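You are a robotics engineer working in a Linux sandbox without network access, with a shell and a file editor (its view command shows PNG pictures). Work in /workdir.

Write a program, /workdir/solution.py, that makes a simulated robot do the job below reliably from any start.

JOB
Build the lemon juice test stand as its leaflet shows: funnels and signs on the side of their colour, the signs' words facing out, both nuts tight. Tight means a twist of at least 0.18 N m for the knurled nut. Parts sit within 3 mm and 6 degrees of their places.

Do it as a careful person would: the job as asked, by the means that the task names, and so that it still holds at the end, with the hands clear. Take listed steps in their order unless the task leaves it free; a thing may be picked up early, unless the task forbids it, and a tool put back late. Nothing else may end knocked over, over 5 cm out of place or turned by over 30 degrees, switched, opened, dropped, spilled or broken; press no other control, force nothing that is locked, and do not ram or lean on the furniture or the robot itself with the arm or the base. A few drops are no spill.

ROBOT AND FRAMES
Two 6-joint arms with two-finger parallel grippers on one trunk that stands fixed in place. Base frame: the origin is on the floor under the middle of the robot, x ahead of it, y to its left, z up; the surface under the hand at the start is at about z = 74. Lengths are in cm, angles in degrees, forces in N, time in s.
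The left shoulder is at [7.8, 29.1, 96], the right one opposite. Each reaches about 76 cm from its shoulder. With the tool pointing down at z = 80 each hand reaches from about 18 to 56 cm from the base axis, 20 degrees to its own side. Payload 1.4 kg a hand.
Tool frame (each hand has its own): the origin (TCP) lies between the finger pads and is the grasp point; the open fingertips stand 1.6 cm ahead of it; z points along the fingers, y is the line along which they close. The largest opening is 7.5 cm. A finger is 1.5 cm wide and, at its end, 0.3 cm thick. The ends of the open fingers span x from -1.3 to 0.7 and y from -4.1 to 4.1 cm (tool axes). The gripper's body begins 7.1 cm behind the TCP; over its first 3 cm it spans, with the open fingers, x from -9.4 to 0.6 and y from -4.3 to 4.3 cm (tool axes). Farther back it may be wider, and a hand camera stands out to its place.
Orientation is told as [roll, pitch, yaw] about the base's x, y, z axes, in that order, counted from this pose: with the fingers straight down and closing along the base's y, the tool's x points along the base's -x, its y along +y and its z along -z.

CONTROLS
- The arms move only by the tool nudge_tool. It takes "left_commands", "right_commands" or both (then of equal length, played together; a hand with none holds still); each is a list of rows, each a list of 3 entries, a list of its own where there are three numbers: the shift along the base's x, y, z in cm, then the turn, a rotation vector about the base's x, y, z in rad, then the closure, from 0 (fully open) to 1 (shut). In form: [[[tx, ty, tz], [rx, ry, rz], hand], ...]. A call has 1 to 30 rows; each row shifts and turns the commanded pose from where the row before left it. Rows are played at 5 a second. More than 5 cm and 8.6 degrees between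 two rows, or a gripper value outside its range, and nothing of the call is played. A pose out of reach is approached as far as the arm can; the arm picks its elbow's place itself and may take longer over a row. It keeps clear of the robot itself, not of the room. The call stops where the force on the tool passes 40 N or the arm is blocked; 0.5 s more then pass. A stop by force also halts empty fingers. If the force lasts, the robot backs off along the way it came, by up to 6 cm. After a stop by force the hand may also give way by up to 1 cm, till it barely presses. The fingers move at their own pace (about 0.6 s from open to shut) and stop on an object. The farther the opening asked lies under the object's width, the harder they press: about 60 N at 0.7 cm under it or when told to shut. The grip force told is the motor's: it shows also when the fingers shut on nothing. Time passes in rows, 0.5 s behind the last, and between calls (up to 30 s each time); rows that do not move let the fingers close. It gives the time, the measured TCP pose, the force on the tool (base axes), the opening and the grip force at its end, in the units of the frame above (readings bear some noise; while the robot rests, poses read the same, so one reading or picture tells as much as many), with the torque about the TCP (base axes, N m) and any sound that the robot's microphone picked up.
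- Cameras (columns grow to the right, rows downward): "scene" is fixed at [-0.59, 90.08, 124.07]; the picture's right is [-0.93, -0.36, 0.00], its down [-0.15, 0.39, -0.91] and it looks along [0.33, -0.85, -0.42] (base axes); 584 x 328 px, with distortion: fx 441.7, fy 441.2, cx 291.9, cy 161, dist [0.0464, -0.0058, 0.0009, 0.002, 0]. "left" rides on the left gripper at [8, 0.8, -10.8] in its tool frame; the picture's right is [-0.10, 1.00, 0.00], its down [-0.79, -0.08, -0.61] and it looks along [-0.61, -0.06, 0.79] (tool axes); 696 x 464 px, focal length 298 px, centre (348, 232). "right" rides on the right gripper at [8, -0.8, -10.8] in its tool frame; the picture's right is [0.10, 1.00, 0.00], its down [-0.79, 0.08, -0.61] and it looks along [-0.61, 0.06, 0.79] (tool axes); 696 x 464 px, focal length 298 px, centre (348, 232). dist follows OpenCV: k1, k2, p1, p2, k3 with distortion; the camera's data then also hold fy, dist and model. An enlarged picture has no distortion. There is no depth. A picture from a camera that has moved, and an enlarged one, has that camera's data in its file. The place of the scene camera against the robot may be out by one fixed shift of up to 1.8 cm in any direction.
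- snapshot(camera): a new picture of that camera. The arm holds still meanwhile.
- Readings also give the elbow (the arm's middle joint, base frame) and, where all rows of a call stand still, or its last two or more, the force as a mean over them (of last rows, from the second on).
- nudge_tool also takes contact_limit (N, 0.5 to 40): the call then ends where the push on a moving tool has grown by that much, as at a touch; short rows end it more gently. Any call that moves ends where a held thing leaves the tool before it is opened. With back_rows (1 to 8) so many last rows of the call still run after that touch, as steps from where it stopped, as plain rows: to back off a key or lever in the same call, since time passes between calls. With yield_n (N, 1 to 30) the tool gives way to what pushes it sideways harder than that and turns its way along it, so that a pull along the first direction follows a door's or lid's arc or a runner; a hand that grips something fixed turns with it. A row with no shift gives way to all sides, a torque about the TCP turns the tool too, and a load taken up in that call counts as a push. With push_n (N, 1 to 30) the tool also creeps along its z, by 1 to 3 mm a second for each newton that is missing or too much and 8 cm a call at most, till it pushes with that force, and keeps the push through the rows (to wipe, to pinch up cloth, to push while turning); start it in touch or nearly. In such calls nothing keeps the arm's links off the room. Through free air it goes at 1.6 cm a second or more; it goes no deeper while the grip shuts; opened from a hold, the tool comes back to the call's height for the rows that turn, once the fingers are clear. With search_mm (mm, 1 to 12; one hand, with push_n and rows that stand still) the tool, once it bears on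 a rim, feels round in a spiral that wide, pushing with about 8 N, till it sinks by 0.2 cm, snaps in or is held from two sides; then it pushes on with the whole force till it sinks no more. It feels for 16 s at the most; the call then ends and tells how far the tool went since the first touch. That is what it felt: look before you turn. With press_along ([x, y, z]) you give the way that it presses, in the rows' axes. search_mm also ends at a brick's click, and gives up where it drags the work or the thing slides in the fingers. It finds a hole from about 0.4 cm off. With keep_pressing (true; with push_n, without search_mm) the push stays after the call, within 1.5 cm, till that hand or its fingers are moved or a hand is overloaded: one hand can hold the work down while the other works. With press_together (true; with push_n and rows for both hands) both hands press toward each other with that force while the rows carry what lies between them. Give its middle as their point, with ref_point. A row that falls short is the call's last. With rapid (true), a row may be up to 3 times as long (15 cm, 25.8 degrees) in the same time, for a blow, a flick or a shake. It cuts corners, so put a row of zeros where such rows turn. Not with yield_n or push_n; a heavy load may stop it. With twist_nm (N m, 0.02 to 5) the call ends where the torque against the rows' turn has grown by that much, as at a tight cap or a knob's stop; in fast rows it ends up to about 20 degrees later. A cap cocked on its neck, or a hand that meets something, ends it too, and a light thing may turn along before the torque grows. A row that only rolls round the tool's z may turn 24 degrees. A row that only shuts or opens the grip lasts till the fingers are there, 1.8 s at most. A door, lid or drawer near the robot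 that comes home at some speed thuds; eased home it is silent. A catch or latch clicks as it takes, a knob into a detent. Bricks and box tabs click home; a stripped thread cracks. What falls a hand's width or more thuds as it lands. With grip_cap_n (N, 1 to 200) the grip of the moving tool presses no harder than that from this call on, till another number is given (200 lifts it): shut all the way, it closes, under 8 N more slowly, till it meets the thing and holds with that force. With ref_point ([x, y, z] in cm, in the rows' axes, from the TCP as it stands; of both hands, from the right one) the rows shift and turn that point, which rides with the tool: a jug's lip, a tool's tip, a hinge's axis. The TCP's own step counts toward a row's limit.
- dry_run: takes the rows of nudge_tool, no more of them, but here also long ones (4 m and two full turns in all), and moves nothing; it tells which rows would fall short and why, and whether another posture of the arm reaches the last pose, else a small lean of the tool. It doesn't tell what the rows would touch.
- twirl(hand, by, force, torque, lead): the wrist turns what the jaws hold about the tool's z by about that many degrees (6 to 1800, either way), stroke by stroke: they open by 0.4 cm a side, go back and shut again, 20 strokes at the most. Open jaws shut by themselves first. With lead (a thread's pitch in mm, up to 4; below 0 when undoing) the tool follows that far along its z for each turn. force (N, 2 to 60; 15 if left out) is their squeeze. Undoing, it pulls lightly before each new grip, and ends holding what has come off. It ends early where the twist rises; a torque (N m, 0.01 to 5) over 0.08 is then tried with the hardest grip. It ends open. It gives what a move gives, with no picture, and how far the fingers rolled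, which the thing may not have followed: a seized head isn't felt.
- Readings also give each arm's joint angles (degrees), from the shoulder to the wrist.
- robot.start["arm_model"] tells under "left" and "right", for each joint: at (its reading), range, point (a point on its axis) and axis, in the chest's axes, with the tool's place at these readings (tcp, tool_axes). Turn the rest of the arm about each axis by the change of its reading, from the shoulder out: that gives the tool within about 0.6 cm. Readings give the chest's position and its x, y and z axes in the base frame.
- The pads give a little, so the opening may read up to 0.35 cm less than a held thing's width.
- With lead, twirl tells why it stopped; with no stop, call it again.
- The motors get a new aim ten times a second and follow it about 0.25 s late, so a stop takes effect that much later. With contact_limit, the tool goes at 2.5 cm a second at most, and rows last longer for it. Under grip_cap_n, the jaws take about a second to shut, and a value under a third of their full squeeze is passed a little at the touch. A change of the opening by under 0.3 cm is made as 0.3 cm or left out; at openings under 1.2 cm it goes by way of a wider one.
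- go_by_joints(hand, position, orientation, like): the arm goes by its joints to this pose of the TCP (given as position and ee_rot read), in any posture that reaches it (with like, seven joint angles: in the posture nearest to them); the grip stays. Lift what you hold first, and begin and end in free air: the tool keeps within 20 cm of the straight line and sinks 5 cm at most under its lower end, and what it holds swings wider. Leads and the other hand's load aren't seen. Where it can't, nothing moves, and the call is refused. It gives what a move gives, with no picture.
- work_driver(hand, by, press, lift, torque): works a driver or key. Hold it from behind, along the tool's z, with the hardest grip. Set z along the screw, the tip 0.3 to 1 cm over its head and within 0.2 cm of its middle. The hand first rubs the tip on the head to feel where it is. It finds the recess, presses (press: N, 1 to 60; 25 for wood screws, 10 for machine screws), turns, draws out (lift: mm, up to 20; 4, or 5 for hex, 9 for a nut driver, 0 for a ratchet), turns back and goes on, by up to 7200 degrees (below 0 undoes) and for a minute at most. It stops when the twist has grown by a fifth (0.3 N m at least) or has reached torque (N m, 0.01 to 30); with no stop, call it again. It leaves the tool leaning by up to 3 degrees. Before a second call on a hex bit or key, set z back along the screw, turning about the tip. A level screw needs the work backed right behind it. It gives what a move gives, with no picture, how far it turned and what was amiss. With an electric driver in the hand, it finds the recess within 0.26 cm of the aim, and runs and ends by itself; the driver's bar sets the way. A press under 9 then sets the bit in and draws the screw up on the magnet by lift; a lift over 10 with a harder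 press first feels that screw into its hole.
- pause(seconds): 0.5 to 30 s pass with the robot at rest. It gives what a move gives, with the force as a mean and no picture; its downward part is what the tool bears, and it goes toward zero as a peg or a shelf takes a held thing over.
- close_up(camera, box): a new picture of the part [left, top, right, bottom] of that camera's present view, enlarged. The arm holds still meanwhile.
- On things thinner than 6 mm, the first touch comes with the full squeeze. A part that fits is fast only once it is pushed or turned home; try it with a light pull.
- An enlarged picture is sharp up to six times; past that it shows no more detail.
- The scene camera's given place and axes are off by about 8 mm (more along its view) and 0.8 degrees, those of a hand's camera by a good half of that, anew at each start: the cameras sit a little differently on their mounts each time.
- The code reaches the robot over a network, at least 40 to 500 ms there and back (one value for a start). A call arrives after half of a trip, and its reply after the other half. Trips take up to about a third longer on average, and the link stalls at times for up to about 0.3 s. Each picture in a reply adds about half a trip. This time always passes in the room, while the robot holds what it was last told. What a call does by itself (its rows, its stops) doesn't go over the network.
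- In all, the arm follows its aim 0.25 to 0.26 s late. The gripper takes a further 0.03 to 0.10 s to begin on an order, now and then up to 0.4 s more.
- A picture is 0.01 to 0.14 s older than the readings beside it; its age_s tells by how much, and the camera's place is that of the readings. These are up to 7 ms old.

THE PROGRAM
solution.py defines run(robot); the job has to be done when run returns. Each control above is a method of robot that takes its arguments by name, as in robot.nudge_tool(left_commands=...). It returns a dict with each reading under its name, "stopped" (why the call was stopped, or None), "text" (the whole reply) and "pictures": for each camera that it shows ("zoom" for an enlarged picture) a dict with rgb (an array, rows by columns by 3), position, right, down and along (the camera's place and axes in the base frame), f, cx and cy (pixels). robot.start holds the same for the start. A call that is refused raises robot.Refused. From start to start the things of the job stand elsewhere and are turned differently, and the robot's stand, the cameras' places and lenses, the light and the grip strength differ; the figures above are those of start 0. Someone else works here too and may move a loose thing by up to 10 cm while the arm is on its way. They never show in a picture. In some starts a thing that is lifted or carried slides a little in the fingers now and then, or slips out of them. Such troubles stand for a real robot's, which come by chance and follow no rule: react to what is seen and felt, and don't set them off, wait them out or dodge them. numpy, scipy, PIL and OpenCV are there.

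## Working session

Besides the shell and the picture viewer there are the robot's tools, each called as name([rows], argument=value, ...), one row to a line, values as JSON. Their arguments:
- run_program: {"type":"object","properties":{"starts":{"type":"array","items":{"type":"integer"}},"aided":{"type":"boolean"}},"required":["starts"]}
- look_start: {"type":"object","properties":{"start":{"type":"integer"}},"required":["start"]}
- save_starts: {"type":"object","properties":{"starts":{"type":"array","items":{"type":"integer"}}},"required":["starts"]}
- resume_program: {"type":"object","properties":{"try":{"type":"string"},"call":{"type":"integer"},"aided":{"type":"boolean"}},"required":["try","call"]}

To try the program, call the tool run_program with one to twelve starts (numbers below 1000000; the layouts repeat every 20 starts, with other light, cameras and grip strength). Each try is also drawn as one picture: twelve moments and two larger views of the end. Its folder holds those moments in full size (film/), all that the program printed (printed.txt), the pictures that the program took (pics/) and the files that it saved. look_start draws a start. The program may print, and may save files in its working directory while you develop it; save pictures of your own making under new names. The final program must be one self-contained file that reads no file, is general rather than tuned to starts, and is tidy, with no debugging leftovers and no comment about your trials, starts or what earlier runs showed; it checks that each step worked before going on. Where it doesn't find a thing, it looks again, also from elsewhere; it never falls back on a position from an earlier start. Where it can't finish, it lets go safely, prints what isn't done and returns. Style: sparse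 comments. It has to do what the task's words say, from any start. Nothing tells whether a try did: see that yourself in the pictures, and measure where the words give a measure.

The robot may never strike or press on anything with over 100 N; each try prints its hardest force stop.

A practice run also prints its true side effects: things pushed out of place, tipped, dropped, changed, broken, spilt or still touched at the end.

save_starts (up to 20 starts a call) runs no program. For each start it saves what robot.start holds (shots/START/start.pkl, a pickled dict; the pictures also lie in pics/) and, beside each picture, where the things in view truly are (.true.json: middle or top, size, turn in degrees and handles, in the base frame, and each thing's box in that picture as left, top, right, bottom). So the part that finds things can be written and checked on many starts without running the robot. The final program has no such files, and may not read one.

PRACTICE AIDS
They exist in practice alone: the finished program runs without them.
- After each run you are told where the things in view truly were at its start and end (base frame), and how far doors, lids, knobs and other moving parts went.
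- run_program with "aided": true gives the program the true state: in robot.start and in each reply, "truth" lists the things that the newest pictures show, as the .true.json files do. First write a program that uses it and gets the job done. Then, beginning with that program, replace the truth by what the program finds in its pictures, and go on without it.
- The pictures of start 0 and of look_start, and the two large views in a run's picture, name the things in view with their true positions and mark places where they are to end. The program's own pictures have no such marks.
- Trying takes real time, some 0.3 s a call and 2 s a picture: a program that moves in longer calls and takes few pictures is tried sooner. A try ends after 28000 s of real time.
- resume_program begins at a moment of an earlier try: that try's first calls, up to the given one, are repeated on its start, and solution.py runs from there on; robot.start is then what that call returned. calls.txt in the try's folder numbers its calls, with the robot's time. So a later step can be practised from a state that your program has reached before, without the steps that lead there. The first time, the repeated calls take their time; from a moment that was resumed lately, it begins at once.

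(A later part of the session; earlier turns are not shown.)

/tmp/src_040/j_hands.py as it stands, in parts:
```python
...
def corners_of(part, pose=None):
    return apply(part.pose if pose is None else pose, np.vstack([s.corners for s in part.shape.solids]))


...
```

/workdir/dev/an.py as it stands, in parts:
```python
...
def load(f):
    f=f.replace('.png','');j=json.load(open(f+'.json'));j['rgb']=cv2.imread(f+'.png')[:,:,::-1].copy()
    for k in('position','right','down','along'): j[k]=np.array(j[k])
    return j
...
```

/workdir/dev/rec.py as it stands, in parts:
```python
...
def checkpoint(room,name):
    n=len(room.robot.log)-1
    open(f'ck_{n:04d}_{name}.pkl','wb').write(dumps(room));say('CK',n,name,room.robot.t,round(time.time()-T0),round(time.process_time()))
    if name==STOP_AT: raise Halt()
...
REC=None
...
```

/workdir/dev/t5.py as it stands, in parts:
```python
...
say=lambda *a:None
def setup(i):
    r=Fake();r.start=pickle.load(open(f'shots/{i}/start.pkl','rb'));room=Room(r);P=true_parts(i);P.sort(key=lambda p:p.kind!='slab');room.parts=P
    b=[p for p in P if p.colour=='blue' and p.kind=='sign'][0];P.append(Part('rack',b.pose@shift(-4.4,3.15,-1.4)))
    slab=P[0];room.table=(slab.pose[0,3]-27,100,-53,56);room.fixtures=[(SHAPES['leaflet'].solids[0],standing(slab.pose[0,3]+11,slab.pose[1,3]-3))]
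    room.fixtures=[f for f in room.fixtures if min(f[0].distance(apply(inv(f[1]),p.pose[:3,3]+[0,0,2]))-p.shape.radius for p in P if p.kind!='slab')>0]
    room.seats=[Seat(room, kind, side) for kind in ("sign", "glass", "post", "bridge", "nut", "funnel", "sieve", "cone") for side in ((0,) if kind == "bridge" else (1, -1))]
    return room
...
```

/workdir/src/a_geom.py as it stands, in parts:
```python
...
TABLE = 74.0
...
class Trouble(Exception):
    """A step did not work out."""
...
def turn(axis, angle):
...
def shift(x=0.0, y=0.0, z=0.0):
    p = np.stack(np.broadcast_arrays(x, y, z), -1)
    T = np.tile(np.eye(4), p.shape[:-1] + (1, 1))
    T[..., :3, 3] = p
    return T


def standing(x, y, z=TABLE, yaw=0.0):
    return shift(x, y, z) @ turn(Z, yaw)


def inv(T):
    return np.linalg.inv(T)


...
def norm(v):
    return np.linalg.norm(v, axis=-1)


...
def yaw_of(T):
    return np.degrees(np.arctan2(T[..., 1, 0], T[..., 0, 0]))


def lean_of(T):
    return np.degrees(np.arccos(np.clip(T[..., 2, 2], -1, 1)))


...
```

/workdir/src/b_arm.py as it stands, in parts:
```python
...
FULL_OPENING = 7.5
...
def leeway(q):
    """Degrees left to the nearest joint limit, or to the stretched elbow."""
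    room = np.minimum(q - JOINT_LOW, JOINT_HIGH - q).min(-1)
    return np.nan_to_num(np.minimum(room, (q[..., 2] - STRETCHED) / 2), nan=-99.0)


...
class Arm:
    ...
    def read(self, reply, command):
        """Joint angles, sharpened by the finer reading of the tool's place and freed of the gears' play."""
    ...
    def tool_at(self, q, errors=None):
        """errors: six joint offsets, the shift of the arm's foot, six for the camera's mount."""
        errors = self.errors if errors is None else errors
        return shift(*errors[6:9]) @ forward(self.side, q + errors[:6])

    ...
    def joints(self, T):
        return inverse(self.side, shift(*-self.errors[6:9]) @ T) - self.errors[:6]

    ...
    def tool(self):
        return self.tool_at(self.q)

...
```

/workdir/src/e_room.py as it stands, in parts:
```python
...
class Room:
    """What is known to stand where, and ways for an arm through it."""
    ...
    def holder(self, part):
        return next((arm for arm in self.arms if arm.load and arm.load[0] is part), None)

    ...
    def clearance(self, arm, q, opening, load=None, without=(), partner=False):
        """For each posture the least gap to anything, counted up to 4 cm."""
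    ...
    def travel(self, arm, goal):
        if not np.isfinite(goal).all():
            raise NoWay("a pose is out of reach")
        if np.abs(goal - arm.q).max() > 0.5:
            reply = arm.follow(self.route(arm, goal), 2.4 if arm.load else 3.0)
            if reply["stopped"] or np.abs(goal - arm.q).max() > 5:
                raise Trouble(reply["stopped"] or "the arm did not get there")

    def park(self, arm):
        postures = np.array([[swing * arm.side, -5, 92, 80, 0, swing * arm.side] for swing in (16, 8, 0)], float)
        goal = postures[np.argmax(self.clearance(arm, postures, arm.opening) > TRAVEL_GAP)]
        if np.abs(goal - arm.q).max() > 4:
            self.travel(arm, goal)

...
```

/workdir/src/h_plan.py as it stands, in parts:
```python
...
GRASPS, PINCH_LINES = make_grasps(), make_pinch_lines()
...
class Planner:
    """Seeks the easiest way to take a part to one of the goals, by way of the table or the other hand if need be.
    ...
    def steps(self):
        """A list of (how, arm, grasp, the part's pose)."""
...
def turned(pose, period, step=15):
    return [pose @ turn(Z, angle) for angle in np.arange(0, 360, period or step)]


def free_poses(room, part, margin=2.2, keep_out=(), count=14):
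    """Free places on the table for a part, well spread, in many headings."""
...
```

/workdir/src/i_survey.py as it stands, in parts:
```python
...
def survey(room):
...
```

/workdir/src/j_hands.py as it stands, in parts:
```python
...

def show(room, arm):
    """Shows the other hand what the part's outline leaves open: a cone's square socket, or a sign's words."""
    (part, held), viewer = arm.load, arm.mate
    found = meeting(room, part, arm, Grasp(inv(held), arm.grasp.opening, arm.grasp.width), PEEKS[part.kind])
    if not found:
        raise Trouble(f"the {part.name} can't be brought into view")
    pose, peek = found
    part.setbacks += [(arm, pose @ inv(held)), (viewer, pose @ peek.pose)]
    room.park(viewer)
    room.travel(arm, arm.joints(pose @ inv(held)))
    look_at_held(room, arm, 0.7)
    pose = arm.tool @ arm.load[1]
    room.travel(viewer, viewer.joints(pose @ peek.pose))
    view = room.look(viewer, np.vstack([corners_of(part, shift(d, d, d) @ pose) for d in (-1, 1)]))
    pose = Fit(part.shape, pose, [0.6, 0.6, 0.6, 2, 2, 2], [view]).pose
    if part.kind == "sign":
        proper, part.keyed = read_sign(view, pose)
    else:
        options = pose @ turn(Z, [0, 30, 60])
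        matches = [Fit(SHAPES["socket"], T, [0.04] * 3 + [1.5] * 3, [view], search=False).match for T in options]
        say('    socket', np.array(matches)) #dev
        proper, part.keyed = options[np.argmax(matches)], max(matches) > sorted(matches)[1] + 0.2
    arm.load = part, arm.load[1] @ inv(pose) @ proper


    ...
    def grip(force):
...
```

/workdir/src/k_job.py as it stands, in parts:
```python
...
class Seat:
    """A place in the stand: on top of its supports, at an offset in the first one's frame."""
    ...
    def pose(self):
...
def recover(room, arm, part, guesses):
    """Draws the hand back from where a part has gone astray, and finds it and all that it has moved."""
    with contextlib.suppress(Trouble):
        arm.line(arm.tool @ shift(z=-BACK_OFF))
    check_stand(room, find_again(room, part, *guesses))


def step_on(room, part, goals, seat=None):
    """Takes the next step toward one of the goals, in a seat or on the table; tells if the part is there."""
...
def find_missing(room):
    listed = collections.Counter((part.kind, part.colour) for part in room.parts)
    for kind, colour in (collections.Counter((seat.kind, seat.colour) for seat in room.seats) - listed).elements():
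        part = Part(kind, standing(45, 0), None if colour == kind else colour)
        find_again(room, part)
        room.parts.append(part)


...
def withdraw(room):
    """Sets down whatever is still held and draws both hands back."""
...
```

```bash
cd /workdir && cut -c1-170 /tmp/o1 | head -8; sed -i 's/room.table=(slab.pose\[0,3\]-27,100,-53,56);/room.table=(slab.pose[0,3]-27,100,*((-43.5,66.5) if i%20==10 else (-58,60)));room.walls=walls(*room.table[2:]);/' /tmp/t5.py; cp /tmp/t5.py dev/t5.py;  (python3 dev/mock.py 0 > /tmp/o1 2>&1 & python3 dev/mock.py 10 >/tmp/o2 2>&1; wait; cut -c1-170 /tmp/o1 | tail -4; cut -c1-170 /tmp/o2 | tail -40)
```

```text
0 0 post [('pick', 'left', 49, [52. , 36.6])), ('seat', 'left', 49, [58. ,  8.5]))]
18.799999999999997 13 post [('seat', 'left', 49, [58. ,  8.5]))]
    TROUBLE no free way for the arm
18.799999999999997 13 post [('seat', 'left', 49, [56.5,  2.5]))]
    TROUBLE no free way for the arm
18.799999999999997 13 post [('seat', 'left', 49, [58. ,  8.5]))]
    TROUBLE no free way for the arm
18.799999999999997 13 post [('seat', 'left', 49, [56.5,  2.5]))]
  File "<string>", line 47, in fits
TypeError: unsupported operand type(s) for +: 'Room' and 'str'

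layout 0 sim 1000 calls 653 cpu 13
697.8000000000017 497 nut [('seat', 'left', 15, [57.7 , 24.93]))]
894.9000000000044 609 red funnel [('pick', 'right', 35, [ 57.69, -10.06])), ('table', 'right', 35, [37.4,  0. ])), ('pick', 'left', 35, [37.4,  0. ])), ('seat', 'left', 3
909.9000000000045 618 red funnel [('table', 'right', 35, [37.4,  0. ])), ('pick', 'left', 35, [37.4,  0. ])), ('seat', 'left', 35, [55.85,  7.32]))]
927.4000000000046 627 red funnel [('pick', 'left', 35, [37.38, -0.05])), ('seat', 'left', 35, [55.85,  7.32]))]
944.6000000000046 636 red funnel [('seat', 'left', 35, [55.85,  7.32]))]
972.4000000000049 661 blue funnel [('pick', 'right', 35, [ 65.45, -22.68])), ('table', 'right', 35, [ 43.4, -10.5])), ('pick', 'left', 35, [ 43.4, -10.5])), ('seat', 'lef
986.400000000005 670 blue funnel [('table', 'right', 35, [ 43.4, -10.5])), ('pick', 'left', 35, [ 43.4, -10.5])), ('seat', 'left', 35, [56.94, 17.67]))]
999.000000000005 678 blue funnel [('pick', 'left', 35, [ 43.39, -10.58])), ('seat', 'left', 35, [56.94, 17.67]))]
1014.4000000000051 687 blue funnel [('seat', 'left', 35, [56.94, 17.67]))]
1040.1000000000045 711 sieve [('pick', 'right', 7, [ 51.2, -21.3])), ('table', 'right', 7, [38.9, -6. ])), ('pick', 'left', 35, [38.9, -6. ])), ('seat', 'left', 35, [55.8
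1053.3000000000047 720 sieve [('table', 'right', 7, [38.9, -6. ])), ('pick', 'left', 35, [38.9, -6. ])), ('seat', 'left', 35, [55.85,  7.32]))]
1064.7000000000046 728 sieve [('pick', 'left', 35, [38.85, -6.03])), ('seat', 'left', 35, [55.85,  7.32]))]
1080.1000000000047 737 sieve [('seat', 'left', 35, [55.85,  7.32]))]
1104.4000000000042 758 sieve [('pick', 'right', 7, [ 40.3, -31.7])), ('table', 'right', 7, [38.9, -6. ])), ('pick', 'left', 28, [38.9, -6. ])), ('seat', 'left', 28, [56.9
1117.6000000000042 767 sieve [('table', 'right', 7, [38.9, -6. ])), ('pick', 'left', 28, [38.9, -6. ])), ('seat', 'left', 28, [56.94, 17.67]))]
1129.8000000000043 775 sieve [('pick', 'left', 28, [38.85, -6.03])), ('seat', 'left', 28, [56.94, 17.67]))]
1145.0000000000043 784 sieve [('seat', 'left', 28, [56.94, 17.67]))]
1167.500000000004 803 cone [('pick', 'left', 35, [ 37.7, -19.7])), ('seat', 'left', 35, [55.85,  7.32]))]
1179.000000000004 811 cone [('seat', 'left', 35, [55.85,  7.32]))]
Traceback (most recent call last):
  File "/workdir/dev/mock.py", line 53, in <module>
    try: build(room)
         ~~~~~^^^^^^
  File "/workdir/src/k_job.py", line 161, in build
    fill(room, seat)
    ~~~~^^^^^^^^^^^^
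  File "/workdir/dev/mock.py", line 43, in fill
    _f(room,seat);p=seat.part;y=yaw_of(seat.pose());p.pose=standing(*seat.pose()[:3,3],y+(round((yaw_of(p.pose)-y)/p.shape.period)*p.shape.period if p.shape.period else 0
    ~~^^^^^^^^^^^
  File "/workdir/src/k_job.py", line 142, in fill
    if step_on(room, part, goals, seat):
       ~~~~~~~^^^^^^^^^^^^^^^^^^^^^^^^^
  File "/workdir/src/k_job.py", line 84, in step_on
    show(room, room.holder(part))
    ~~~~^^^^^^^^^^^^^^^^^^^^^^^^^
  File "<string>", line 61, in show
  File "<string>", line 47, in fits
TypeError: unsupported operand type(s) for +: 'Room' and 'str'

layout 10 sim 1179 calls 811 cpu 114
```

```bash
cd /workdir && sed -i 's/def show(room, arm):/def show_to_mate(room, arm):/' src/j_hands.py && sed -i 's/            show(room, room.holder(part))/            show_to_mate(room, room.holder(part))/' src/k_job.py && cat > dev/h1.py <<'E'

NAMES=dict(sign='sign',glass='glass',post='square post',bridge='bridge',nut='nut',funnel='funnel',sieve='sieve',cone='cone')
def true_of(part):
    seen={}
    for l in REC.log[::-1][:14]:
        if l and l[2].get('truth'):
            c=[t for t in l[2]['truth'] if NAMES[part.kind] in t['name'] and (part.colour==part.kind or part.colour in t['name'])]
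            c=[t for t in c if all(norm(np.array(t['centre'])-(p.pose@p.shape.middle)[:3,3])>2.2 for p in ROOM.parts if p is not part and p.kind==part.kind)]
            if c: return min(c,key=lambda t:norm(np.array(t['centre'])-(part.pose@part.shape.middle)[:3,3]))
def tumble(room,part,rng):
    places=free_poses(room,part,margin=5) or free_poses(room,part)
    for _ in range(4):
        if room.holder(part): break
        step_on(room,part,places)
    arm=room.holder(part)
    if not arm: raise Trouble('not picked')
    lo,hi=[(20,60),(60,110),(60,110),(125,180)][rng.integers(4)]
    P=np.array([places[i][:3,3] for i in rng.integers(len(places),size=6000)]);P[:,0]=np.maximum(P[:,0],room.table[0]+10)
    poses=shift(*(P+[0,0,1]*rng.uniform(6,16,(6000,1))).T);poses[:,:3,:3]=Rotation.random(6000,random_state=int(rng.integers(1e6))).as_matrix();poses=poses@inv(part.shape.middle)
    q=arm.joints(poses@inv(arm.load[1]));ok=leeway(q)>3;poses,q=poses[ok],q[ok]
    ok=room.clearance(arm,q,arm.opening,arm.load)>2.6;poses,q=poses[ok],q[ok];L=lean_of(poses)
    k=np.argmin(np.maximum(np.maximum(lo-L,L-hi),0)+0.3*np.maximum(180-lean_of(arm.tool_at(q))-70,0))
    room.park(arm.mate);room.travel(arm,q[k]);part.pose,arm.load=arm.tool@arm.load[1],None;arm.grip(FULL_OPENING)
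    say('TUMBLE',len(REC.log),part.name,round(L[k]),part.pose[:3,3])
    recover(room,arm,part,[])
def _run(robot):
    global ROOM
    ROOM=room=Room(robot)
    room.seats=[Seat(room,kind,side) for kind in ("sign","glass","post","bridge","nut","funnel","sieve","cone") for side in ((0,) if kind=="bridge" else (1,-1))]
    survey(room);find_missing(room);checkpoint(room,'survey')
    rng=np.random.default_rng(int(abs(robot.start['left_position'][0])*1000))
    todo=[[p for p in room.parts if p.kind==k][rng.integers(1 if k=='bridge' else 2)] for k in KINDS]
    for part in todo:
        try:
            try: tumble(room,part,rng)
            finally:
                t=true_of(part);say('FOUND',len(REC.log),part.name,(part.pose@part.shape.middle)[:3,3],round(lean_of(part.pose)),round(yaw_of(part.pose)),part.keyed,'true',t and (t['centre'],t['tilt'],t['yaw']))
                checkpoint(room,'found_'+part.kind)
            seat=[s for s in room.seats if s.kind=='sign' and s.colour==part.colour][0] if part.kind=='sign' else None
            if lean_of(part.pose)<1 and not seat: say('RESCUE',part.name,'stands');continue
            for n in range(12):
                if step_on(room,part,[seat.pose()] if seat else free_poses(room,part),seat): break
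            else: raise Trouble('12 steps')
            part.done=bool(seat);t=true_of(part);say('RESCUE',part.name,'ok',n+1,t and (t['centre'],t['tilt'],t['yaw']))
        except (Trouble,Lost) as e:
            say('RESCUE',part.name,'FAILED',len(REC.log),e);t=true_of(part)
            arm=room.holder(part)
            if arm:
                with contextlib.suppress(Trouble): room.park(arm)
                arm.load=None;arm.grip(FULL_OPENING)
            elif t and t['centre'][2]>70: part.pose=standing(*t['centre'][:2],TABLE,t['yaw'])
    withdraw(room)
KINDS=['nut','cone','sieve','funnel','post','glass','sign','bridge']
E
python3 mk.py dev/h1.py; cat > /tmp/r1.py <<'E'
exec(open('/tmp/t5.py').read().split("if __name__")[0])
rng=np.random.default_rng(int(sys.argv[2]))
room=setup(int(sys.argv[1]))
for kind,leans in dict(sign=(90,),glass=(87.5,180),post=(90,),nut=(90,180),funnel=(58,180),sieve=(154,),cone=(110,),bridge=(90,)).items():
    p=[p for p in room.parts if p.kind==kind][0];old=p.pose;F=free_poses(room,p,4) or free_poses(room,p)
    for lean in leans:
      for rep in range(3):
        T=F[rng.integers(len(F))]@turn(Z,rng.uniform(0,360)*(kind!='bridge'))@shift(z=3)@turn(X,lean)@turn(Z,rng.uniform(0,360)*(kind in('funnel','sieve','cone')))@inv(p.shape.middle);p.pose=shift(z=TABLE-corners_of(p,T)[:,2].min())@T
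        t=time.time();seat=[s for s in room.seats if s.kind==kind][0]
        goals=turned(seat.pose(),p.shape.period) if kind in('sign','glass','post','bridge') else F[:72]
        try:
            P=Planner(room,p,goals);pl=P.steps()
            print(kind,lean,p.pose[:2,3],len(P.grasps)-len(GRASPS[kind]),f'{P.total:.1f} {time.time()-t:.0f}s '+' '.join(f'{h[0]}{a.name[0].upper()}{180-lean_of(g.pose):.0f}/{180-lean_of(P_@g.pose):.0f}' for h,a,g,P_ in pl),flush=True)
        except Trouble as e: print(kind,lean,p.pose[:2,3],len(P.grasps)-len(GRASPS[kind]),'!!!',f'{time.time()-t:.0f}s',flush=True)
    p.pose=old
E
timeout 560 python3 /tmp/r1.py 0 1
```

```text
sign 90 [54.39 -4.9 ] 24 7.0 0s pR125/35 aL21/63 sL21/21
sign 90 [26.82 27.4 ] 24 !!! 2s
sign 90 [45.29 48.26] 24 7.0 0s pL90/0 aR21/73 sR21/21
glass 87.5 [ 21.88 -25.67] 120 3.0 0s pR58/30 sR58/58
glass 87.5 [31.05 46.2 ] 120 6.7 11s pL101/14 aR28/58 sR28/28
glass 87.5 [ 37.82 -42.07] 120 6.5 13s pR108/21 aL21/63 sL21/21
glass 180 [35.5 39.5] 288 5.3 16s pL173/7 aR14/71 sR14/14
glass 180 [28. 26.] 288 5.3 17s pL180/0 aR14/79 sR14/14
glass 180 [37. 32.] 288 5.3 17s pL173/7 aR14/75 sR14/14
post 90 [48.02 -4.5 ] 24 7.1 0s pR125/35 aL28/70 sL28/28
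post 90 [ 29.55 -22.3 ] 24 7.9 0s pL55/35 tL55/55 pR14/14 sR14/14
post 90 [52.17  2.4 ] 24 7.0 0s pL125/35 aR14/61 sR14/14
nut 90 [22.77 -8.72] 72 !!! 32s
nut 90 [ 25.76 -22.25] 72 8.9 1s pR105/15 aL7/77 sL7/7
nut 90 [35.72 49.23] 72 7.3 2s pL104/14 aR0/42 sR0/0
nut 180 [55. -4.] 288 6.2 7s pR152/28 aL0/77 sL0/0
nut 180 [ 35.5 -44.5] 288 6.0 13s pR180/0 aL0/88 sL0/0
nut 180 [37. 44.] 288 6.0 14s pL180/0 aR0/86 sR0/0
funnel 58 [ 48.43 -42.03] 35 3.9 0s pR63/15 sR63/63
funnel 58 [ 50.27 -45.28] 32 2.4 0s pR35/23 sR35/35
funnel 58 [60.67 -5.03] 32 2.7 0s pR30/29 sR30/30
funnel 180 [ 55.  -38.5] 288 5.8 18s pR159/21 aL35/75 sL35/35
funnel 180 [ 50.5 -43. ] 288 5.9 23s pR173/7 aL35/81 sL35/35
funnel 180 [59.5 -7. ] 288 6.6 9s pL131/49 aR35/89 sR35/35
sieve 154 [ 48.54 -41.03] 174 !!! 1s
sieve 154 [57.82 -3.37] 176 !!! 1s
sieve 154 [60.07 48.17] 177 9.9 1s pL90/67 aR21/46 sR21/21
cone 110 [ 33.28 -44.86] 168 6.1 3s pR138/28 aL7/90 sL7/7
cone 110 [42.01 46.21] 144 6.5 2s pL138/29 aR7/68 sR7/7
cone 110 [36.14 41.92] 168 6.3 8s pL125/15 aR0/81 sR0/0
bridge 90 [59.5 50.6] 30 7.4 0s pL90/28 aR35/76 sR35/35
bridge 90 [ 35.5 -45.4] 30 6.4 0s pR90/7 sR90/90
bridge 90 [ 35.5 -46.6] 30 3.9 0s pR63/27 sR63/63
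```

```bash
cd /workdir && ls && wc -l src/*.py dev/*.py && cat dev/h1.py && cat mk.py
```

```text
dev
kin0.py
lay.py
mk.py
mont.py
pics
plot.py
runs
shots
show.py
solution.py
src
start0
v
   164 src/a_geom.py
   311 src/b_arm.py
   212 src/c_shapes.py
   182 src/d_vision.py
   143 src/e_room.py
   104 src/f_calib.py
   244 src/g_find.py
   294 src/h_plan.py
    87 src/i_survey.py
   430 src/j_hands.py
   201 src/k_job.py
    68 dev/an.py
   115 dev/base.py
    15 dev/c1.py
    20 dev/e1.py
    25 dev/e2.py
    16 dev/e3.py
    29 dev/e4.py
    33 dev/e5.py
    30 dev/e6.py
    35 dev/e7.py
    13 dev/e8.py
     5 dev/ed.py
    17 dev/g1.py
    31 dev/g2.py
    48 dev/g3.py
    14 dev/g4.py
    33 dev/g5.py
    53 dev/h1.py
   127 dev/lab.py
    10 dev/lean.py
    55 dev/mock.py
    30 dev/n1.py
     4 dev/n2.py
     4 dev/n3.py
     4 dev/n4.py
    26 dev/p1.py
     9 dev/q1.py
    10 dev/q7.py
    82 dev/rec.py
    26 dev/s1.py
    12 dev/stat.py
    26 dev/t1.py
     9 dev/t2.py
    28 dev/t3.py
    20 dev/t5.py
  3454 total

NAMES=dict(sign='sign',glass='glass',post='square post',bridge='bridge',nut='nut',funnel='funnel',sieve='sieve',cone='cone')
def true_of(part):
    seen={}
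    for l in REC.log[::-1][:14]:
        if l and l[2].get('truth'):
            c=[t for t in l[2]['truth'] if NAMES[part.kind] in t['name'] and (part.colour==part.kind or part.colour in t['name'])]
            c=[t for t in c if all(norm(np.array(t['centre'])-(p.pose@p.shape.middle)[:3,3])>2.2 for p in ROOM.parts if p is not part and p.kind==part.kind)]
            if c: return min(c,key=lambda t:norm(np.array(t['centre'])-(part.pose@part.shape.middle)[:3,3]))
def tumble(room,part,rng):
    places=free_poses(room,part,margin=5) or free_poses(room,part)
    for _ in range(4):
        if room.holder(part): break
        step_on(room,part,places)
    arm=room.holder(part)
    if not arm: raise Trouble('not picked')
    lo,hi=[(20,60),(60,110),(60,110),(125,180)][rng.integers(4)]
    P=np.array([places[i][:3,3] for i in rng.integers(len(places),size=6000)]);P[:,0]=np.maximum(P[:,0],room.table[0]+10)
    poses=shift(*(P+[0,0,1]*rng.uniform(6,16,(6000,1))).T);poses[:,:3,:3]=Rotation.random(6000,random_state=int(rng.integers(1e6))).as_matrix();poses=poses@inv(part.shape.middle)
    q=arm.joints(poses@inv(arm.load[1]));ok=leeway(q)>3;poses,q=poses[ok],q[ok]
    ok=room.clearance(arm,q,arm.opening,arm.load)>2.6;poses,q=poses[ok],q[ok];L=lean_of(poses)
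    k=np.argmin(np.maximum(np.maximum(lo-L,L-hi),0)+0.3*np.maximum(180-lean_of(arm.tool_at(q))-70,0))
    room.park(arm.mate);room.travel(arm,q[k]);part.pose,arm.load=arm.tool@arm.load[1],None;arm.grip(FULL_OPENING)
    say('TUMBLE',len(REC.log),part.name,round(L[k]),part.pose[:3,3])
    recover(room,arm,part,[])
def _run(robot):
    global ROOM
    ROOM=room=Room(robot)
    room.seats=[Seat(room,kind,side) for kind in ("sign","glass","post","bridge","nut","funnel","sieve","cone") for side in ((0,) if kind=="bridge" else (1,-1))]
    survey(room);find_missing(room);checkpoint(room,'survey')
    rng=np.random.default_rng(int(abs(robot.start['left_position'][0])*1000))
    todo=[[p for p in room.parts if p.kind==k][rng.integers(1 if k=='bridge' else 2)] for k in KINDS]
    for part in todo:
        try:
            try: tumble(room,part,rng)
            finally:
                t=true_of(part);say('FOUND',len(REC.log),part.name,(part.pose@part.shape.middle)[:3,3],round(lean_of(part.pose)),round(yaw_of(part.pose)),part.keyed,'true',t and (t['centre'],t['tilt'],t['yaw']))
                checkpoint(room,'found_'+part.kind)
            seat=[s for s in room.seats if s.kind=='sign' and s.colour==part.colour][0] if part.kind=='sign' else None
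            if lean_of(part.pose)<1 and not seat: say('RESCUE',part.name,'stands');continue
            for n in range(12):
                if step_on(room,part,[seat.pose()] if seat else free_poses(room,part),seat): break
            else: raise Trouble('12 steps')
            part.done=bool(seat);t=true_of(part);say('RESCUE',part.name,'ok',n+1,t and (t['centre'],t['tilt'],t['yaw']))
        except (Trouble,Lost) as e:
            say('RESCUE',part.name,'FAILED',len(REC.log),e);t=true_of(part)
            arm=room.holder(part)
            if arm:
                with contextlib.suppress(Trouble): room.park(arm)
                arm.load=None;arm.grip(FULL_OPENING)
            elif t and t['centre'][2]>70: part.pose=standing(*t['centre'][:2],TABLE,t['yaw'])
    withdraw(room)
KINDS=['nut','cone','sieve','funnel','post','glass','sign','bridge']
"""python3 mk.py [final] [stop=NAME] [from=RUN:CALL[:START]] [extra.py]"""
import sys,glob,base64,zlib,re
src=''.join(open(f).read() for f in sorted(glob.glob('src/*.py')))
if 'final' in sys.argv:
    src=''.join(l for l in src.splitlines(True) if not l.rstrip().endswith('#dev')).rstrip()+'\n'
else:
    src+='\n'+open('dev/rec.py').read()
    for a in sys.argv[1:]:
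        if a.startswith('stop='): src+=f'STOP_AT={a[5:]!r}\n'
        elif a.startswith('from='):
            r,c,*s=a[5:].split(':');f=glob.glob(f'runs/{int(r):03d}_start{s[0] if s else "*"}/ck_{int(c):04d}_*.pkl')[0];print(f)
            src+=f'STATE=({int(c)},{base64.b64encode(zlib.compress(open(f,"rb").read()))!r})\n'
        else: src+=open(a).read()
compile(src,'solution.py','exec');open('solution.py','w').write(src)
```

```bash
cd /workdir && python3 mk.py dev/h1.py && cat src/a_geom.py src/b_arm.py
```

```text
"""Builds the lemon juice test stand with two soft arms and their hand cameras.

Lengths are in cm and angles in degrees; poses are 4x4 matrices in the base frame.
"""
import collections
import contextlib
import itertools

import cv2
import numpy as np
from scipy import ndimage
from scipy.linalg import eigh
from scipy.optimize import least_squares
from scipy.spatial import ConvexHull
from scipy.spatial.transform import Rotation

TABLE = 74.0
X, Y, Z = 0, 1, 2


class Trouble(Exception):
    """A step did not work out."""


class NoWay(Trouble):
    """A move can't be made; the arm has not stirred."""


class Astray(Trouble):
    """A part has left the fingers, or is not where it was thought to be."""


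class Unseen(Trouble):
    """What a part is to go into does not show where it should."""


class Lost(Exception):
    """A part is nowhere to be found."""


# ---------------------------------------------------------------- geometry

def turn(axis, angle):
    a = np.radians(np.asarray(angle, float))
    T = np.tile(np.eye(4), a.shape + (1, 1))
    i, j = (axis + 1) % 3, (axis + 2) % 3
    T[..., i, i] = T[..., j, j] = np.cos(a)
    T[..., j, i], T[..., i, j] = np.sin(a), -np.sin(a)
    return T


def shift(x=0.0, y=0.0, z=0.0):
    p = np.stack(np.broadcast_arrays(x, y, z), -1)
    T = np.tile(np.eye(4), p.shape[:-1] + (1, 1))
    T[..., :3, 3] = p
    return T


def standing(x, y, z=TABLE, yaw=0.0):
    return shift(x, y, z) @ turn(Z, yaw)


def inv(T):
    return np.linalg.inv(T)


def apply(T, points):
    return np.asarray(points, float) @ np.swapaxes(T[..., :3, :3], -1, -2) + (
        T[:3, 3] if T.ndim == 2 else T[..., None, :3, 3])


def moved(T, step):
    """T shifted by step[:3] and turned about its own origin by step[3:], in base axes."""
    step = np.asarray(step, float)
    out = np.tile(T, step.shape[:-1] + (1, 1))
    out[..., :3, :3] = Rotation.from_rotvec(np.radians(step[..., 3:])).as_matrix() @ T[:3, :3]
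    out[..., :3, 3] += step[..., :3]
    return out


def step_to(A, B):
    way = B[..., :3, 3] - A[..., :3, 3]
    spin = Rotation.from_matrix((B[..., :3, :3] @ np.swapaxes(A[..., :3, :3], -1, -2)).reshape(-1, 3, 3))
    return np.concatenate([way, np.degrees(spin.as_rotvec()).reshape(way.shape)], -1)


def norm(v):
    return np.linalg.norm(v, axis=-1)


def wrap(angle, period=360.0):
    return (angle + period / 2) % period - period / 2


def yaw_of(T):
    return np.degrees(np.arctan2(T[..., 1, 0], T[..., 0, 0]))


def lean_of(T):
    return np.degrees(np.arccos(np.clip(T[..., 2, 2], -1, 1)))


def upright(T):
    return standing(*T[:3, 3], yaw_of(T))


def levelled(T):
    return upright(T) if lean_of(T) < 6 else T


def pointing(heading, tilt):
    """Tool pointing down, its tip swung forward by tilt along the heading."""
    return turn(Z, heading) @ turn(Y, 180 - np.asarray(tilt, float))


def ring(r, z, n=16, x=0.0, y=0.0):
    a = np.linspace(0, 2 * np.pi, n, endpoint=False)
    return np.stack([x + r * np.cos(a), y + r * np.sin(a), np.full(n, float(z))], 1)


class Solid:
    """A convex body, for hiding things from a camera and for keeping clear of."""

    def __init__(self, corners):
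        self.corners = np.asarray(corners, float)
        hull = ConvexHull(self.corners)
        self.planes = np.unique(hull.equations.round(4), axis=0)
        self.middle = self.corners.mean(0)
        self.radius = norm(self.corners - self.middle).max()

    def distance(self, points):
        return (points @ self.planes[:, :3].T + self.planes[:, 3]).max(-1)

    def gap(self, T, points, reach):
        """How far the points are from the body at the pose T, counted up to the reach."""
        near = norm(points - apply(T, self.middle)) < self.radius + reach
        gaps = np.full(near.shape, float(reach))
        gaps[near] = self.distance(apply(inv(T), points[near]))
        return np.minimum(gaps, reach)

    def hides(self, eye, points, slack):
        at_eye = self.planes[:, :3] @ eye + self.planes[:, 3] - slack
        rate = (points - eye) @ self.planes[:, :3].T
        t = -at_eye / np.where(np.abs(rate) < 1e-9, 1e-9, rate)
        enter = np.where(rate < 0, t, 0).max(-1)
        leave = np.where(rate >= 0, t, 1).min(-1)
        return enter < np.minimum(leave, 1)

    def skin(self, spacing):
        low, high = self.corners.min(0), self.corners.max(0)
        axes = [np.linspace(a, b, int((b - a) / spacing) + 2) for a, b in zip(low, high)]
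        grid = np.stack(np.meshgrid(*axes), -1).reshape(-1, 3)
        d = self.distance(grid)
        return np.concatenate([grid[(d < 1e-3) & (d > -0.6 * spacing)], self.corners])


def block(xs, ys, zs):
    return Solid(list(itertools.product(xs, ys, zs)))


def drum(*profile):
    return Solid(np.concatenate([ring(r, z) for r, z in profile]))


# ---------------------------------------------------------------- the arms

JOINT_LOW = np.array([-140, -85, 5, -87, -87, -117.0])
JOINT_HIGH = np.array([140, 115, 172, 87, 87, 117.0])
UPPER_ARM, FOREARM, FOREARM_BEND = 26.4, np.hypot(6, 24.5), np.degrees(np.arctan2(6, 24.5))
# With the elbow straighter than this, the joints' friction reads as a large force.
STRETCHED = 33
WRIST_TO_TCP = shift(4.4, 0, 16.63)
FULL_OPENING = 7.5
FRICTION = np.array([0.65, 0.5, 1.06, 1.15, 1.25, 1.0])
SWING_PLAY, GEAR_GIVE = 0.18, 0.06
STIFFNESS = np.array([80, 80, 80, 10, 10, 10.0])
PULSE_START, PULSE_SLOPE = 1.35, 1.8


def chain(side, q):
    """Frames of the elbow, the pitch joint, the wrist and the tool."""
    q = np.moveaxis(np.asarray(q, float), -1, 0)
    elbow = shift(6, 30 * side, 96) @ turn(Z, q[0]) @ shift(2) @ turn(Y, q[1]) @ shift(z=UPPER_ARM)
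    pitch = elbow @ turn(Y, q[2]) @ shift(-6, 0, 24.5)
    wrist = pitch @ turn(Y, q[3]) @ shift(z=7.4) @ turn(X, q[4])
    return elbow, pitch, wrist, wrist @ turn(Z, q[5]) @ WRIST_TO_TCP


def forward(side, q):
    return chain(side, q)[-1]


def inverse(side, T):
    """Joint angles for a tool pose; NaN where it is out of reach."""
    w = (T @ inv(WRIST_TO_TCP))[..., :3, 3] - [6, 30 * side, 96]
    swing = np.degrees(np.arctan2(w[..., 1], w[..., 0]))
    M = turn(Z, -swing) @ T
    pitch = np.degrees(np.arctan2(M[..., 0, 2], M[..., 2, 2])) % 360
    lean = np.degrees(np.arcsin(np.clip(-M[..., 1, 2], -1, 1)))
    roll = yaw_of(turn(X, -lean) @ turn(Y, -pitch) @ M)
    x = np.hypot(w[..., 0], w[..., 1]) - 2 - 7.4 * np.sin(np.radians(pitch))
    z = w[..., 2] - 7.4 * np.cos(np.radians(pitch))
    c = (x * x + z * z - UPPER_ARM ** 2 - FOREARM ** 2) / (2 * UPPER_ARM * FOREARM)
    e = np.arccos(np.where(np.abs(c) <= 1, c, np.nan))
    shoulder = np.degrees(np.arctan2(x, z) - np.arctan2(FOREARM * np.sin(e), UPPER_ARM + FOREARM * np.cos(e)))
    elbow = np.degrees(e) + FOREARM_BEND
    return np.stack([swing, shoulder, elbow, pitch - shoulder - elbow, lean, roll], -1)


def jacobian(side, q, point=np.eye(4)):
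    return step_to(forward(side, q) @ point, forward(side, q + 0.01 * np.eye(6)) @ point).T / 0.01


def leeway(q):
    """Degrees left to the nearest joint limit, or to the stretched elbow."""
    room = np.minimum(q - JOINT_LOW, JOINT_HIGH - q).min(-1)
    return np.nan_to_num(np.minimum(room, (q[..., 2] - STRETCHED) / 2), nan=-99.0)


def loading(q):
    """Friction and sag of each joint as angles; both grow with the weight that it bears."""
    a = np.radians(np.cumsum(q[1:4]))
    wrist = (0.089 + 0.067 * np.cos(np.radians(q[4]))) * np.sin(a[2])
    elbow = wrist + 0.55 * np.sin(a[1] - 0.24)
    shoulder = elbow + 0.9 * np.sin(a[0])
    return FRICTION + [0, 1.25 * abs(shoulder), 0, 4 * abs(wrist), 0, 0], np.array([0, -0.35 * shoulder, -0.3 * elbow, 0, 0, 0])


def nominal_mount(side):
    """The hand camera's pose in its tool frame."""
    T = shift(8.0, 0.77 * side, -10.77)
    axes = [[-0.0972 * side, 0.9953, -0.001], [-0.7866, -0.077 * side, -0.6126], [-0.6098, -0.0596 * side, 0.7903]]
    T[:3, :3] = Rotation.from_matrix(np.transpose(axes)).as_matrix()
    return T


def paces(count, ramp=5):
    """Steps, as shares of the top speed, that ease in and out."""
    k = np.arange(count) + 0.5
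    return np.minimum(1, np.minimum(k, count - k) / ramp)


class Arm:
    """One arm: its readings, its calibration and moves that allow for the joints' friction."""

    def __init__(self, robot, name):
        self.robot, self.name = robot, name
        self.side = 1 if name == "left" else -1
        self.mount = nominal_mount(self.side)
        self.errors = np.zeros(15)
        self.gain, self.bias = np.ones(6), np.zeros(6)
        self.threshold = np.full((2, 6), PULSE_START)
        self.load = self.grasp = self.mate = None
        self.read(robot.start, None)
        self.opening = FULL_OPENING

    def pose_read(self):
        T = shift(*self.reading[0])
        T[:3, :3] = Rotation.from_euler("xyz", self.reading[1], degrees=True).as_matrix()
        return T @ turn(Y, 180)

    def read(self, reply, command):
        """Joint angles, sharpened by the finer reading of the tool's place and freed of the gears' play."""
        j, s = reply[self.name + "_joint angles"], -self.side
        q = np.array([s * j[0], j[1], j[3], j[4], s * (j[5] - 90), s * j[6]])
        self.reading = reply[self.name + "_position"], reply[self.name + "_ee_rot"]
        weight = 1 / np.array([0.012] * 3 + [0.04] * 3)
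        A = np.vstack([jacobian(self.side, q) * weight[:, None], np.eye(6) / 0.035])
        b = np.r_[step_to(forward(self.side, q), self.pose_read()) * weight, np.zeros(6)]
        q = q + np.linalg.lstsq(A, b, rcond=None)[0]
        self.command = q if command is None else command
        strain = self.command - q - loading(q)[1]
        self.q = q - np.r_[np.clip(2 * strain[0], -SWING_PLAY, SWING_PLAY), GEAR_GIVE * strain[1:]]
        self.width = reply[self.name + "_grip_width"]

    def tool_at(self, q, errors=None):
        """errors: six joint offsets, the shift of the arm's foot, six for the camera's mount."""
        errors = self.errors if errors is None else errors
        return shift(*errors[6:9]) @ forward(self.side, q + errors[:6])

    def camera_mount(self, errors=None):
        return moved(self.mount, (self.errors if errors is None else errors)[9:])

    def joints(self, T):
        return inverse(self.side, shift(*-self.errors[6:9]) @ T) - self.errors[:6]

    @property
    def friction(self):
        return self.gain * loading(self.q)[0]

    @property
    def sag(self):
        return self.bias + loading(self.q)[1]

    @property
    def rest(self):
        """A command that strains nothing but keeps the swing joint's play taken up."""
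        return self.q + self.sag + np.eye(6)[0] * np.copysign(0.65 * self.friction[0], self.command[0] - self.q[0])

    @property
    def tool(self):
        return self.tool_at(self.q)

    def rows(self, commands):
        commands = np.vstack([self.command, commands])
        commands[1:] = np.clip(commands[1:], JOINT_LOW, JOINT_HIGH)
        commands[1:, 2] = np.maximum(commands[1:, 2], FOREARM_BEND + 2)
        T = forward(self.side, commands)
        self.command = commands[-1]
        closure = float(np.clip(1 - self.opening / FULL_OPENING, 0, 1))
        return [[d[:3].tolist(), np.radians(d[3:]).tolist(), closure] for d in step_to(T[:-1], T[1:])]

    def send(self, commands, **options):
        return send({self: commands}, **options)

    def with_lead(self, path):
        """Commands that run ahead of each joint by as much as its friction holds it back."""
        commands, last, way = [], self.q.copy(), np.zeros(6)
        lead = self.command - self.q
        way[0] = np.copysign(0.65, lead[0])
        for q in path:
            going = np.abs(q - last) > 0.12
            way = np.where(going, np.sign(q - last), way)
            last = np.where(going, q, last)
            friction, sag = loading(q)
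            lead = lead + np.clip(self.bias + sag + way * self.gain * friction - lead, -1.6, 1.6)
            commands.append(q + lead)
        self.way = way
        return np.array(commands)

    def learn(self, travelled):
        clear = np.abs(travelled) > 0.6
        miss = np.clip(self.command - self.q - self.way * self.friction - self.sag, -0.4, 0.4) * clear
        self.bias[1:] = np.clip(self.bias + 0.15 * miss, -0.4, 0.4)[1:]
        self.gain = np.clip(self.gain + 0.15 * miss * self.way, 0.6, 1.5)

    def timed(self, corners, speed):
        """Rows along a joint path, easing in and out; speed is the top step in cm a row."""
        corners = np.vstack([self.q, corners])
        fine = np.concatenate([np.linspace(a, b, 6)[1:] for a, b in zip(corners[:-1], corners[1:])])
        fine = np.vstack([self.q, fine])
        T = forward(self.side, fine)
        d = step_to(T[:-1], T[1:])
        length = np.maximum.reduce([norm(d[:, :3]), 0.65 * norm(d[:, 3:]), 0.5 * np.abs(np.diff(fine, axis=0)).max(1)])
        s = np.r_[0, np.cumsum(length + 1e-6)]
        calls = int(s[-1] / (25 * speed)) + 1
        count = next(n for n in range(4, 31) if paces(n).sum() * speed * calls >= s[-1])
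        t = np.cumsum(np.tile(paces(count), calls))
        t *= s[-1] / t[-1]
        return np.stack([np.interp(t, s, fine[:, j]) for j in range(6)], 1)

    def follow(self, corners, speed=3.2, free=True, **options):
        start = self.q
        for _ in range(2):
            path = self.timed(corners, speed)
            before = path[max(0, len(path) - 5)] if len(path) > 5 else self.q.copy()
            reply = self.send(self.with_lead(path), **options)
            # Taking up the joints' friction at the start can pass for a blocked arm.
            if "blocked" not in (reply["stopped"] or "") or np.abs(self.q - start).max() > 3:
                break
        if free and not reply["stopped"]:
            self.learn(path[-1] - before)
        return reply

    def straight(self, A, B):
        d = step_to(A, B)
        n = int(max(norm(d[:3]), 0.3 * norm(d[3:])) / 1.0) + 1
        return self.joints(moved(A, np.linspace(0, 1, n + 1)[1:, None] * d))

    def line(self, T, speed=1.2, **options):
        path = self.straight(self.tool, T)
        if not np.isfinite(path).all():
            raise NoWay("a pose is out of reach")
        return self.follow(path, speed, **options)

    def pulse(self, step):
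        """Jerks each joint of the wrist just hard enough to slip by its small step."""
        way, before = np.sign(step), self.q.copy()
        rest = np.where(way, self.rest + step / 2, self.command)
        which = (way > 0).astype(int), np.arange(6)
        self.send([rest, rest + way * self.threshold[which] * self.friction + PULSE_SLOPE * step, rest])
        made = way * (self.q - before)
        short = np.clip(PULSE_SLOPE * (np.abs(step) - made), -0.5, 0.5) + 0.1 * (made < 0.02)
        self.threshold[which] = np.clip(self.threshold[which] + 0.45 * short * np.abs(way), 0.6, 2.4)

    def steps_to(self, goal, point, tolerance, radius):
        """Steps of the shoulder and the wrist that bring a point riding with the tool to the goal."""
        weight = 1 / np.array([tolerance, tolerance, 0.01, 2.0, 2.0, min(3.0, np.degrees(tolerance / radius))])
        J = jacobian(self.side, self.q, point) * weight[:, None]
        miss = step_to(self.tool @ point, goal) * weight
        options = []
        for wrist in itertools.product((0, 1), repeat=3):
            A = J * (0, 1, 0, *wrist)
            step = np.linalg.solve(A.T @ A + 0.01 * np.eye(6), A.T @ miss)
            options.append((norm(miss - A @ step) ** 2 + 1.0 * sum(wrist), step))
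        return min(options, key=lambda option: option[0])[1]

    def trim(self, goal, point, tolerance=0.035, tries=7, radius=3.0):
        """Sets the wrist so that the shoulder alone would bring the point to the goal."""
        self.relax()
        self.threshold += 0.2 * (PULSE_START - self.threshold)
        for _ in range(tries):
            step = self.steps_to(goal, point, tolerance, radius) * [0, 0, 0, 1, 1, 1]
            if not step.any():
                break
            self.pulse(np.clip(step, -0.9, 0.9))
        say('     trim', _, step_to(self.tool @ point, goal)) #dev

    def sink(self, depth, point):
        """Lowers by the shoulder alone; with the other joints at rest, friction can't bend the path."""
        angle = -depth / jacobian(self.side, self.q, point)[2, 1]
        lead = self.q[1] + self.sag[1] + np.sign(angle) * self.friction[1]
        commands = np.tile(self.command, (5, 1))
        commands[:, 1] = lead + angle * np.linspace(0, 1, 5)
        return self.send(commands)

    def bracing(self, force, point, q=None):
        """How far the joints must be commanded past their place for a point of the tool to exert a force."""
        J = jacobian(self.side, self.q if q is None else q, point)
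        return np.degrees(np.degrees(J[:3]).T @ force / 100 / STIFFNESS)

    def wiggle(self, force, point, rows=8, strength=1.3):
        """Presses down while the wrist shakes off its friction."""
        push = self.bracing(np.array([0, 0, -force]), point)
        push[1:3] += np.sign(push[1:3]) * self.friction[1:3]
        k = np.arange(rows)[:, None]
        shake = np.hstack([np.zeros((rows, 3)), np.cos(k * np.pi / 2 + np.array([0, 1, 0.5]) * np.pi / 2)])
        fade = np.minimum(1, (rows - 1 - k) / 2)
        return self.send(self.rest + push * np.minimum(1, (k + 1) / 3) + strength * fade * shake * self.friction)

    def relax(self):
        return self.send([self.rest])

    def reset(self):
        """Commands the pose that the tool has, after the robot has changed the command by itself."""
        place, turned_to = self.reading
        command = inverse(self.side, self.pose_read())
        try:
            self.read(self.robot.go_by_joints(hand=self.name, position=place, orientation=turned_to), command)
        except self.robot.Refused:
            self.command = command

    def grip(self, opening, force=None):
        self.opening = opening
        return self.send([self.command], **({} if force is None else {"grip_cap_n": force}))


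def send(commands, **options):
    """Plays joint commands on one arm or both; a stop leaves each arm commanded where it stands."""
    arms, count = list(commands), max(len(c) for c in commands.values())
    paths = np.array([np.vstack([arm.command, c, np.tile(c[-1], (count - len(c), 1))]) for arm, c in commands.items()])
    tools = forward(1, paths)
    steps = step_to(tools[:, :-1], tools[:, 1:])
    pieces = np.maximum(norm(steps[..., :3]) / 4.7, norm(steps[..., 3:]) / 8.2).max(0).astype(int) + 1
    paths = np.concatenate([np.linspace(paths[:, i], paths[:, i + 1], n + 1, axis=1)[:, 1:] for i, n in enumerate(pieces)], 1)
    for start in range(0, paths.shape[1], 30):
        rows = {arm.name + "_commands": arm.rows(path[start:start + 30]) for arm, path in zip(arms, paths)}
        reply = arms[0].robot.nudge_tool(**rows, **options)
        for arm in (arms[0], arms[0].mate):
            arm.read(reply, None if reply["stopped"] else arm.command)
        short = "out of reach" in reply["text"]
        if short or reply["stopped"]:
            say('   RESET', [t for t in reply['text'].split('\n') if 'out of reach' in t]) #dev
            for arm in (arms[0], arms[0].mate) if reply["stopped"] else arms:
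                arm.reset()
        for arm in (arms[0], arms[0].mate):
            if arm.load and ("left the tool" in (reply["stopped"] or "") or arm.width < 0.3 * arm.grasp.width):
                part, held = arm.load
                part.pose, arm.load = arm.tool @ held, None
                say('    DROP', part.name, part.pose[:3, 3]); truth(part.kind) #dev
                raise Astray(f"the {part.name} has slipped out")
        if short or reply["stopped"]:
            break
    return reply
```

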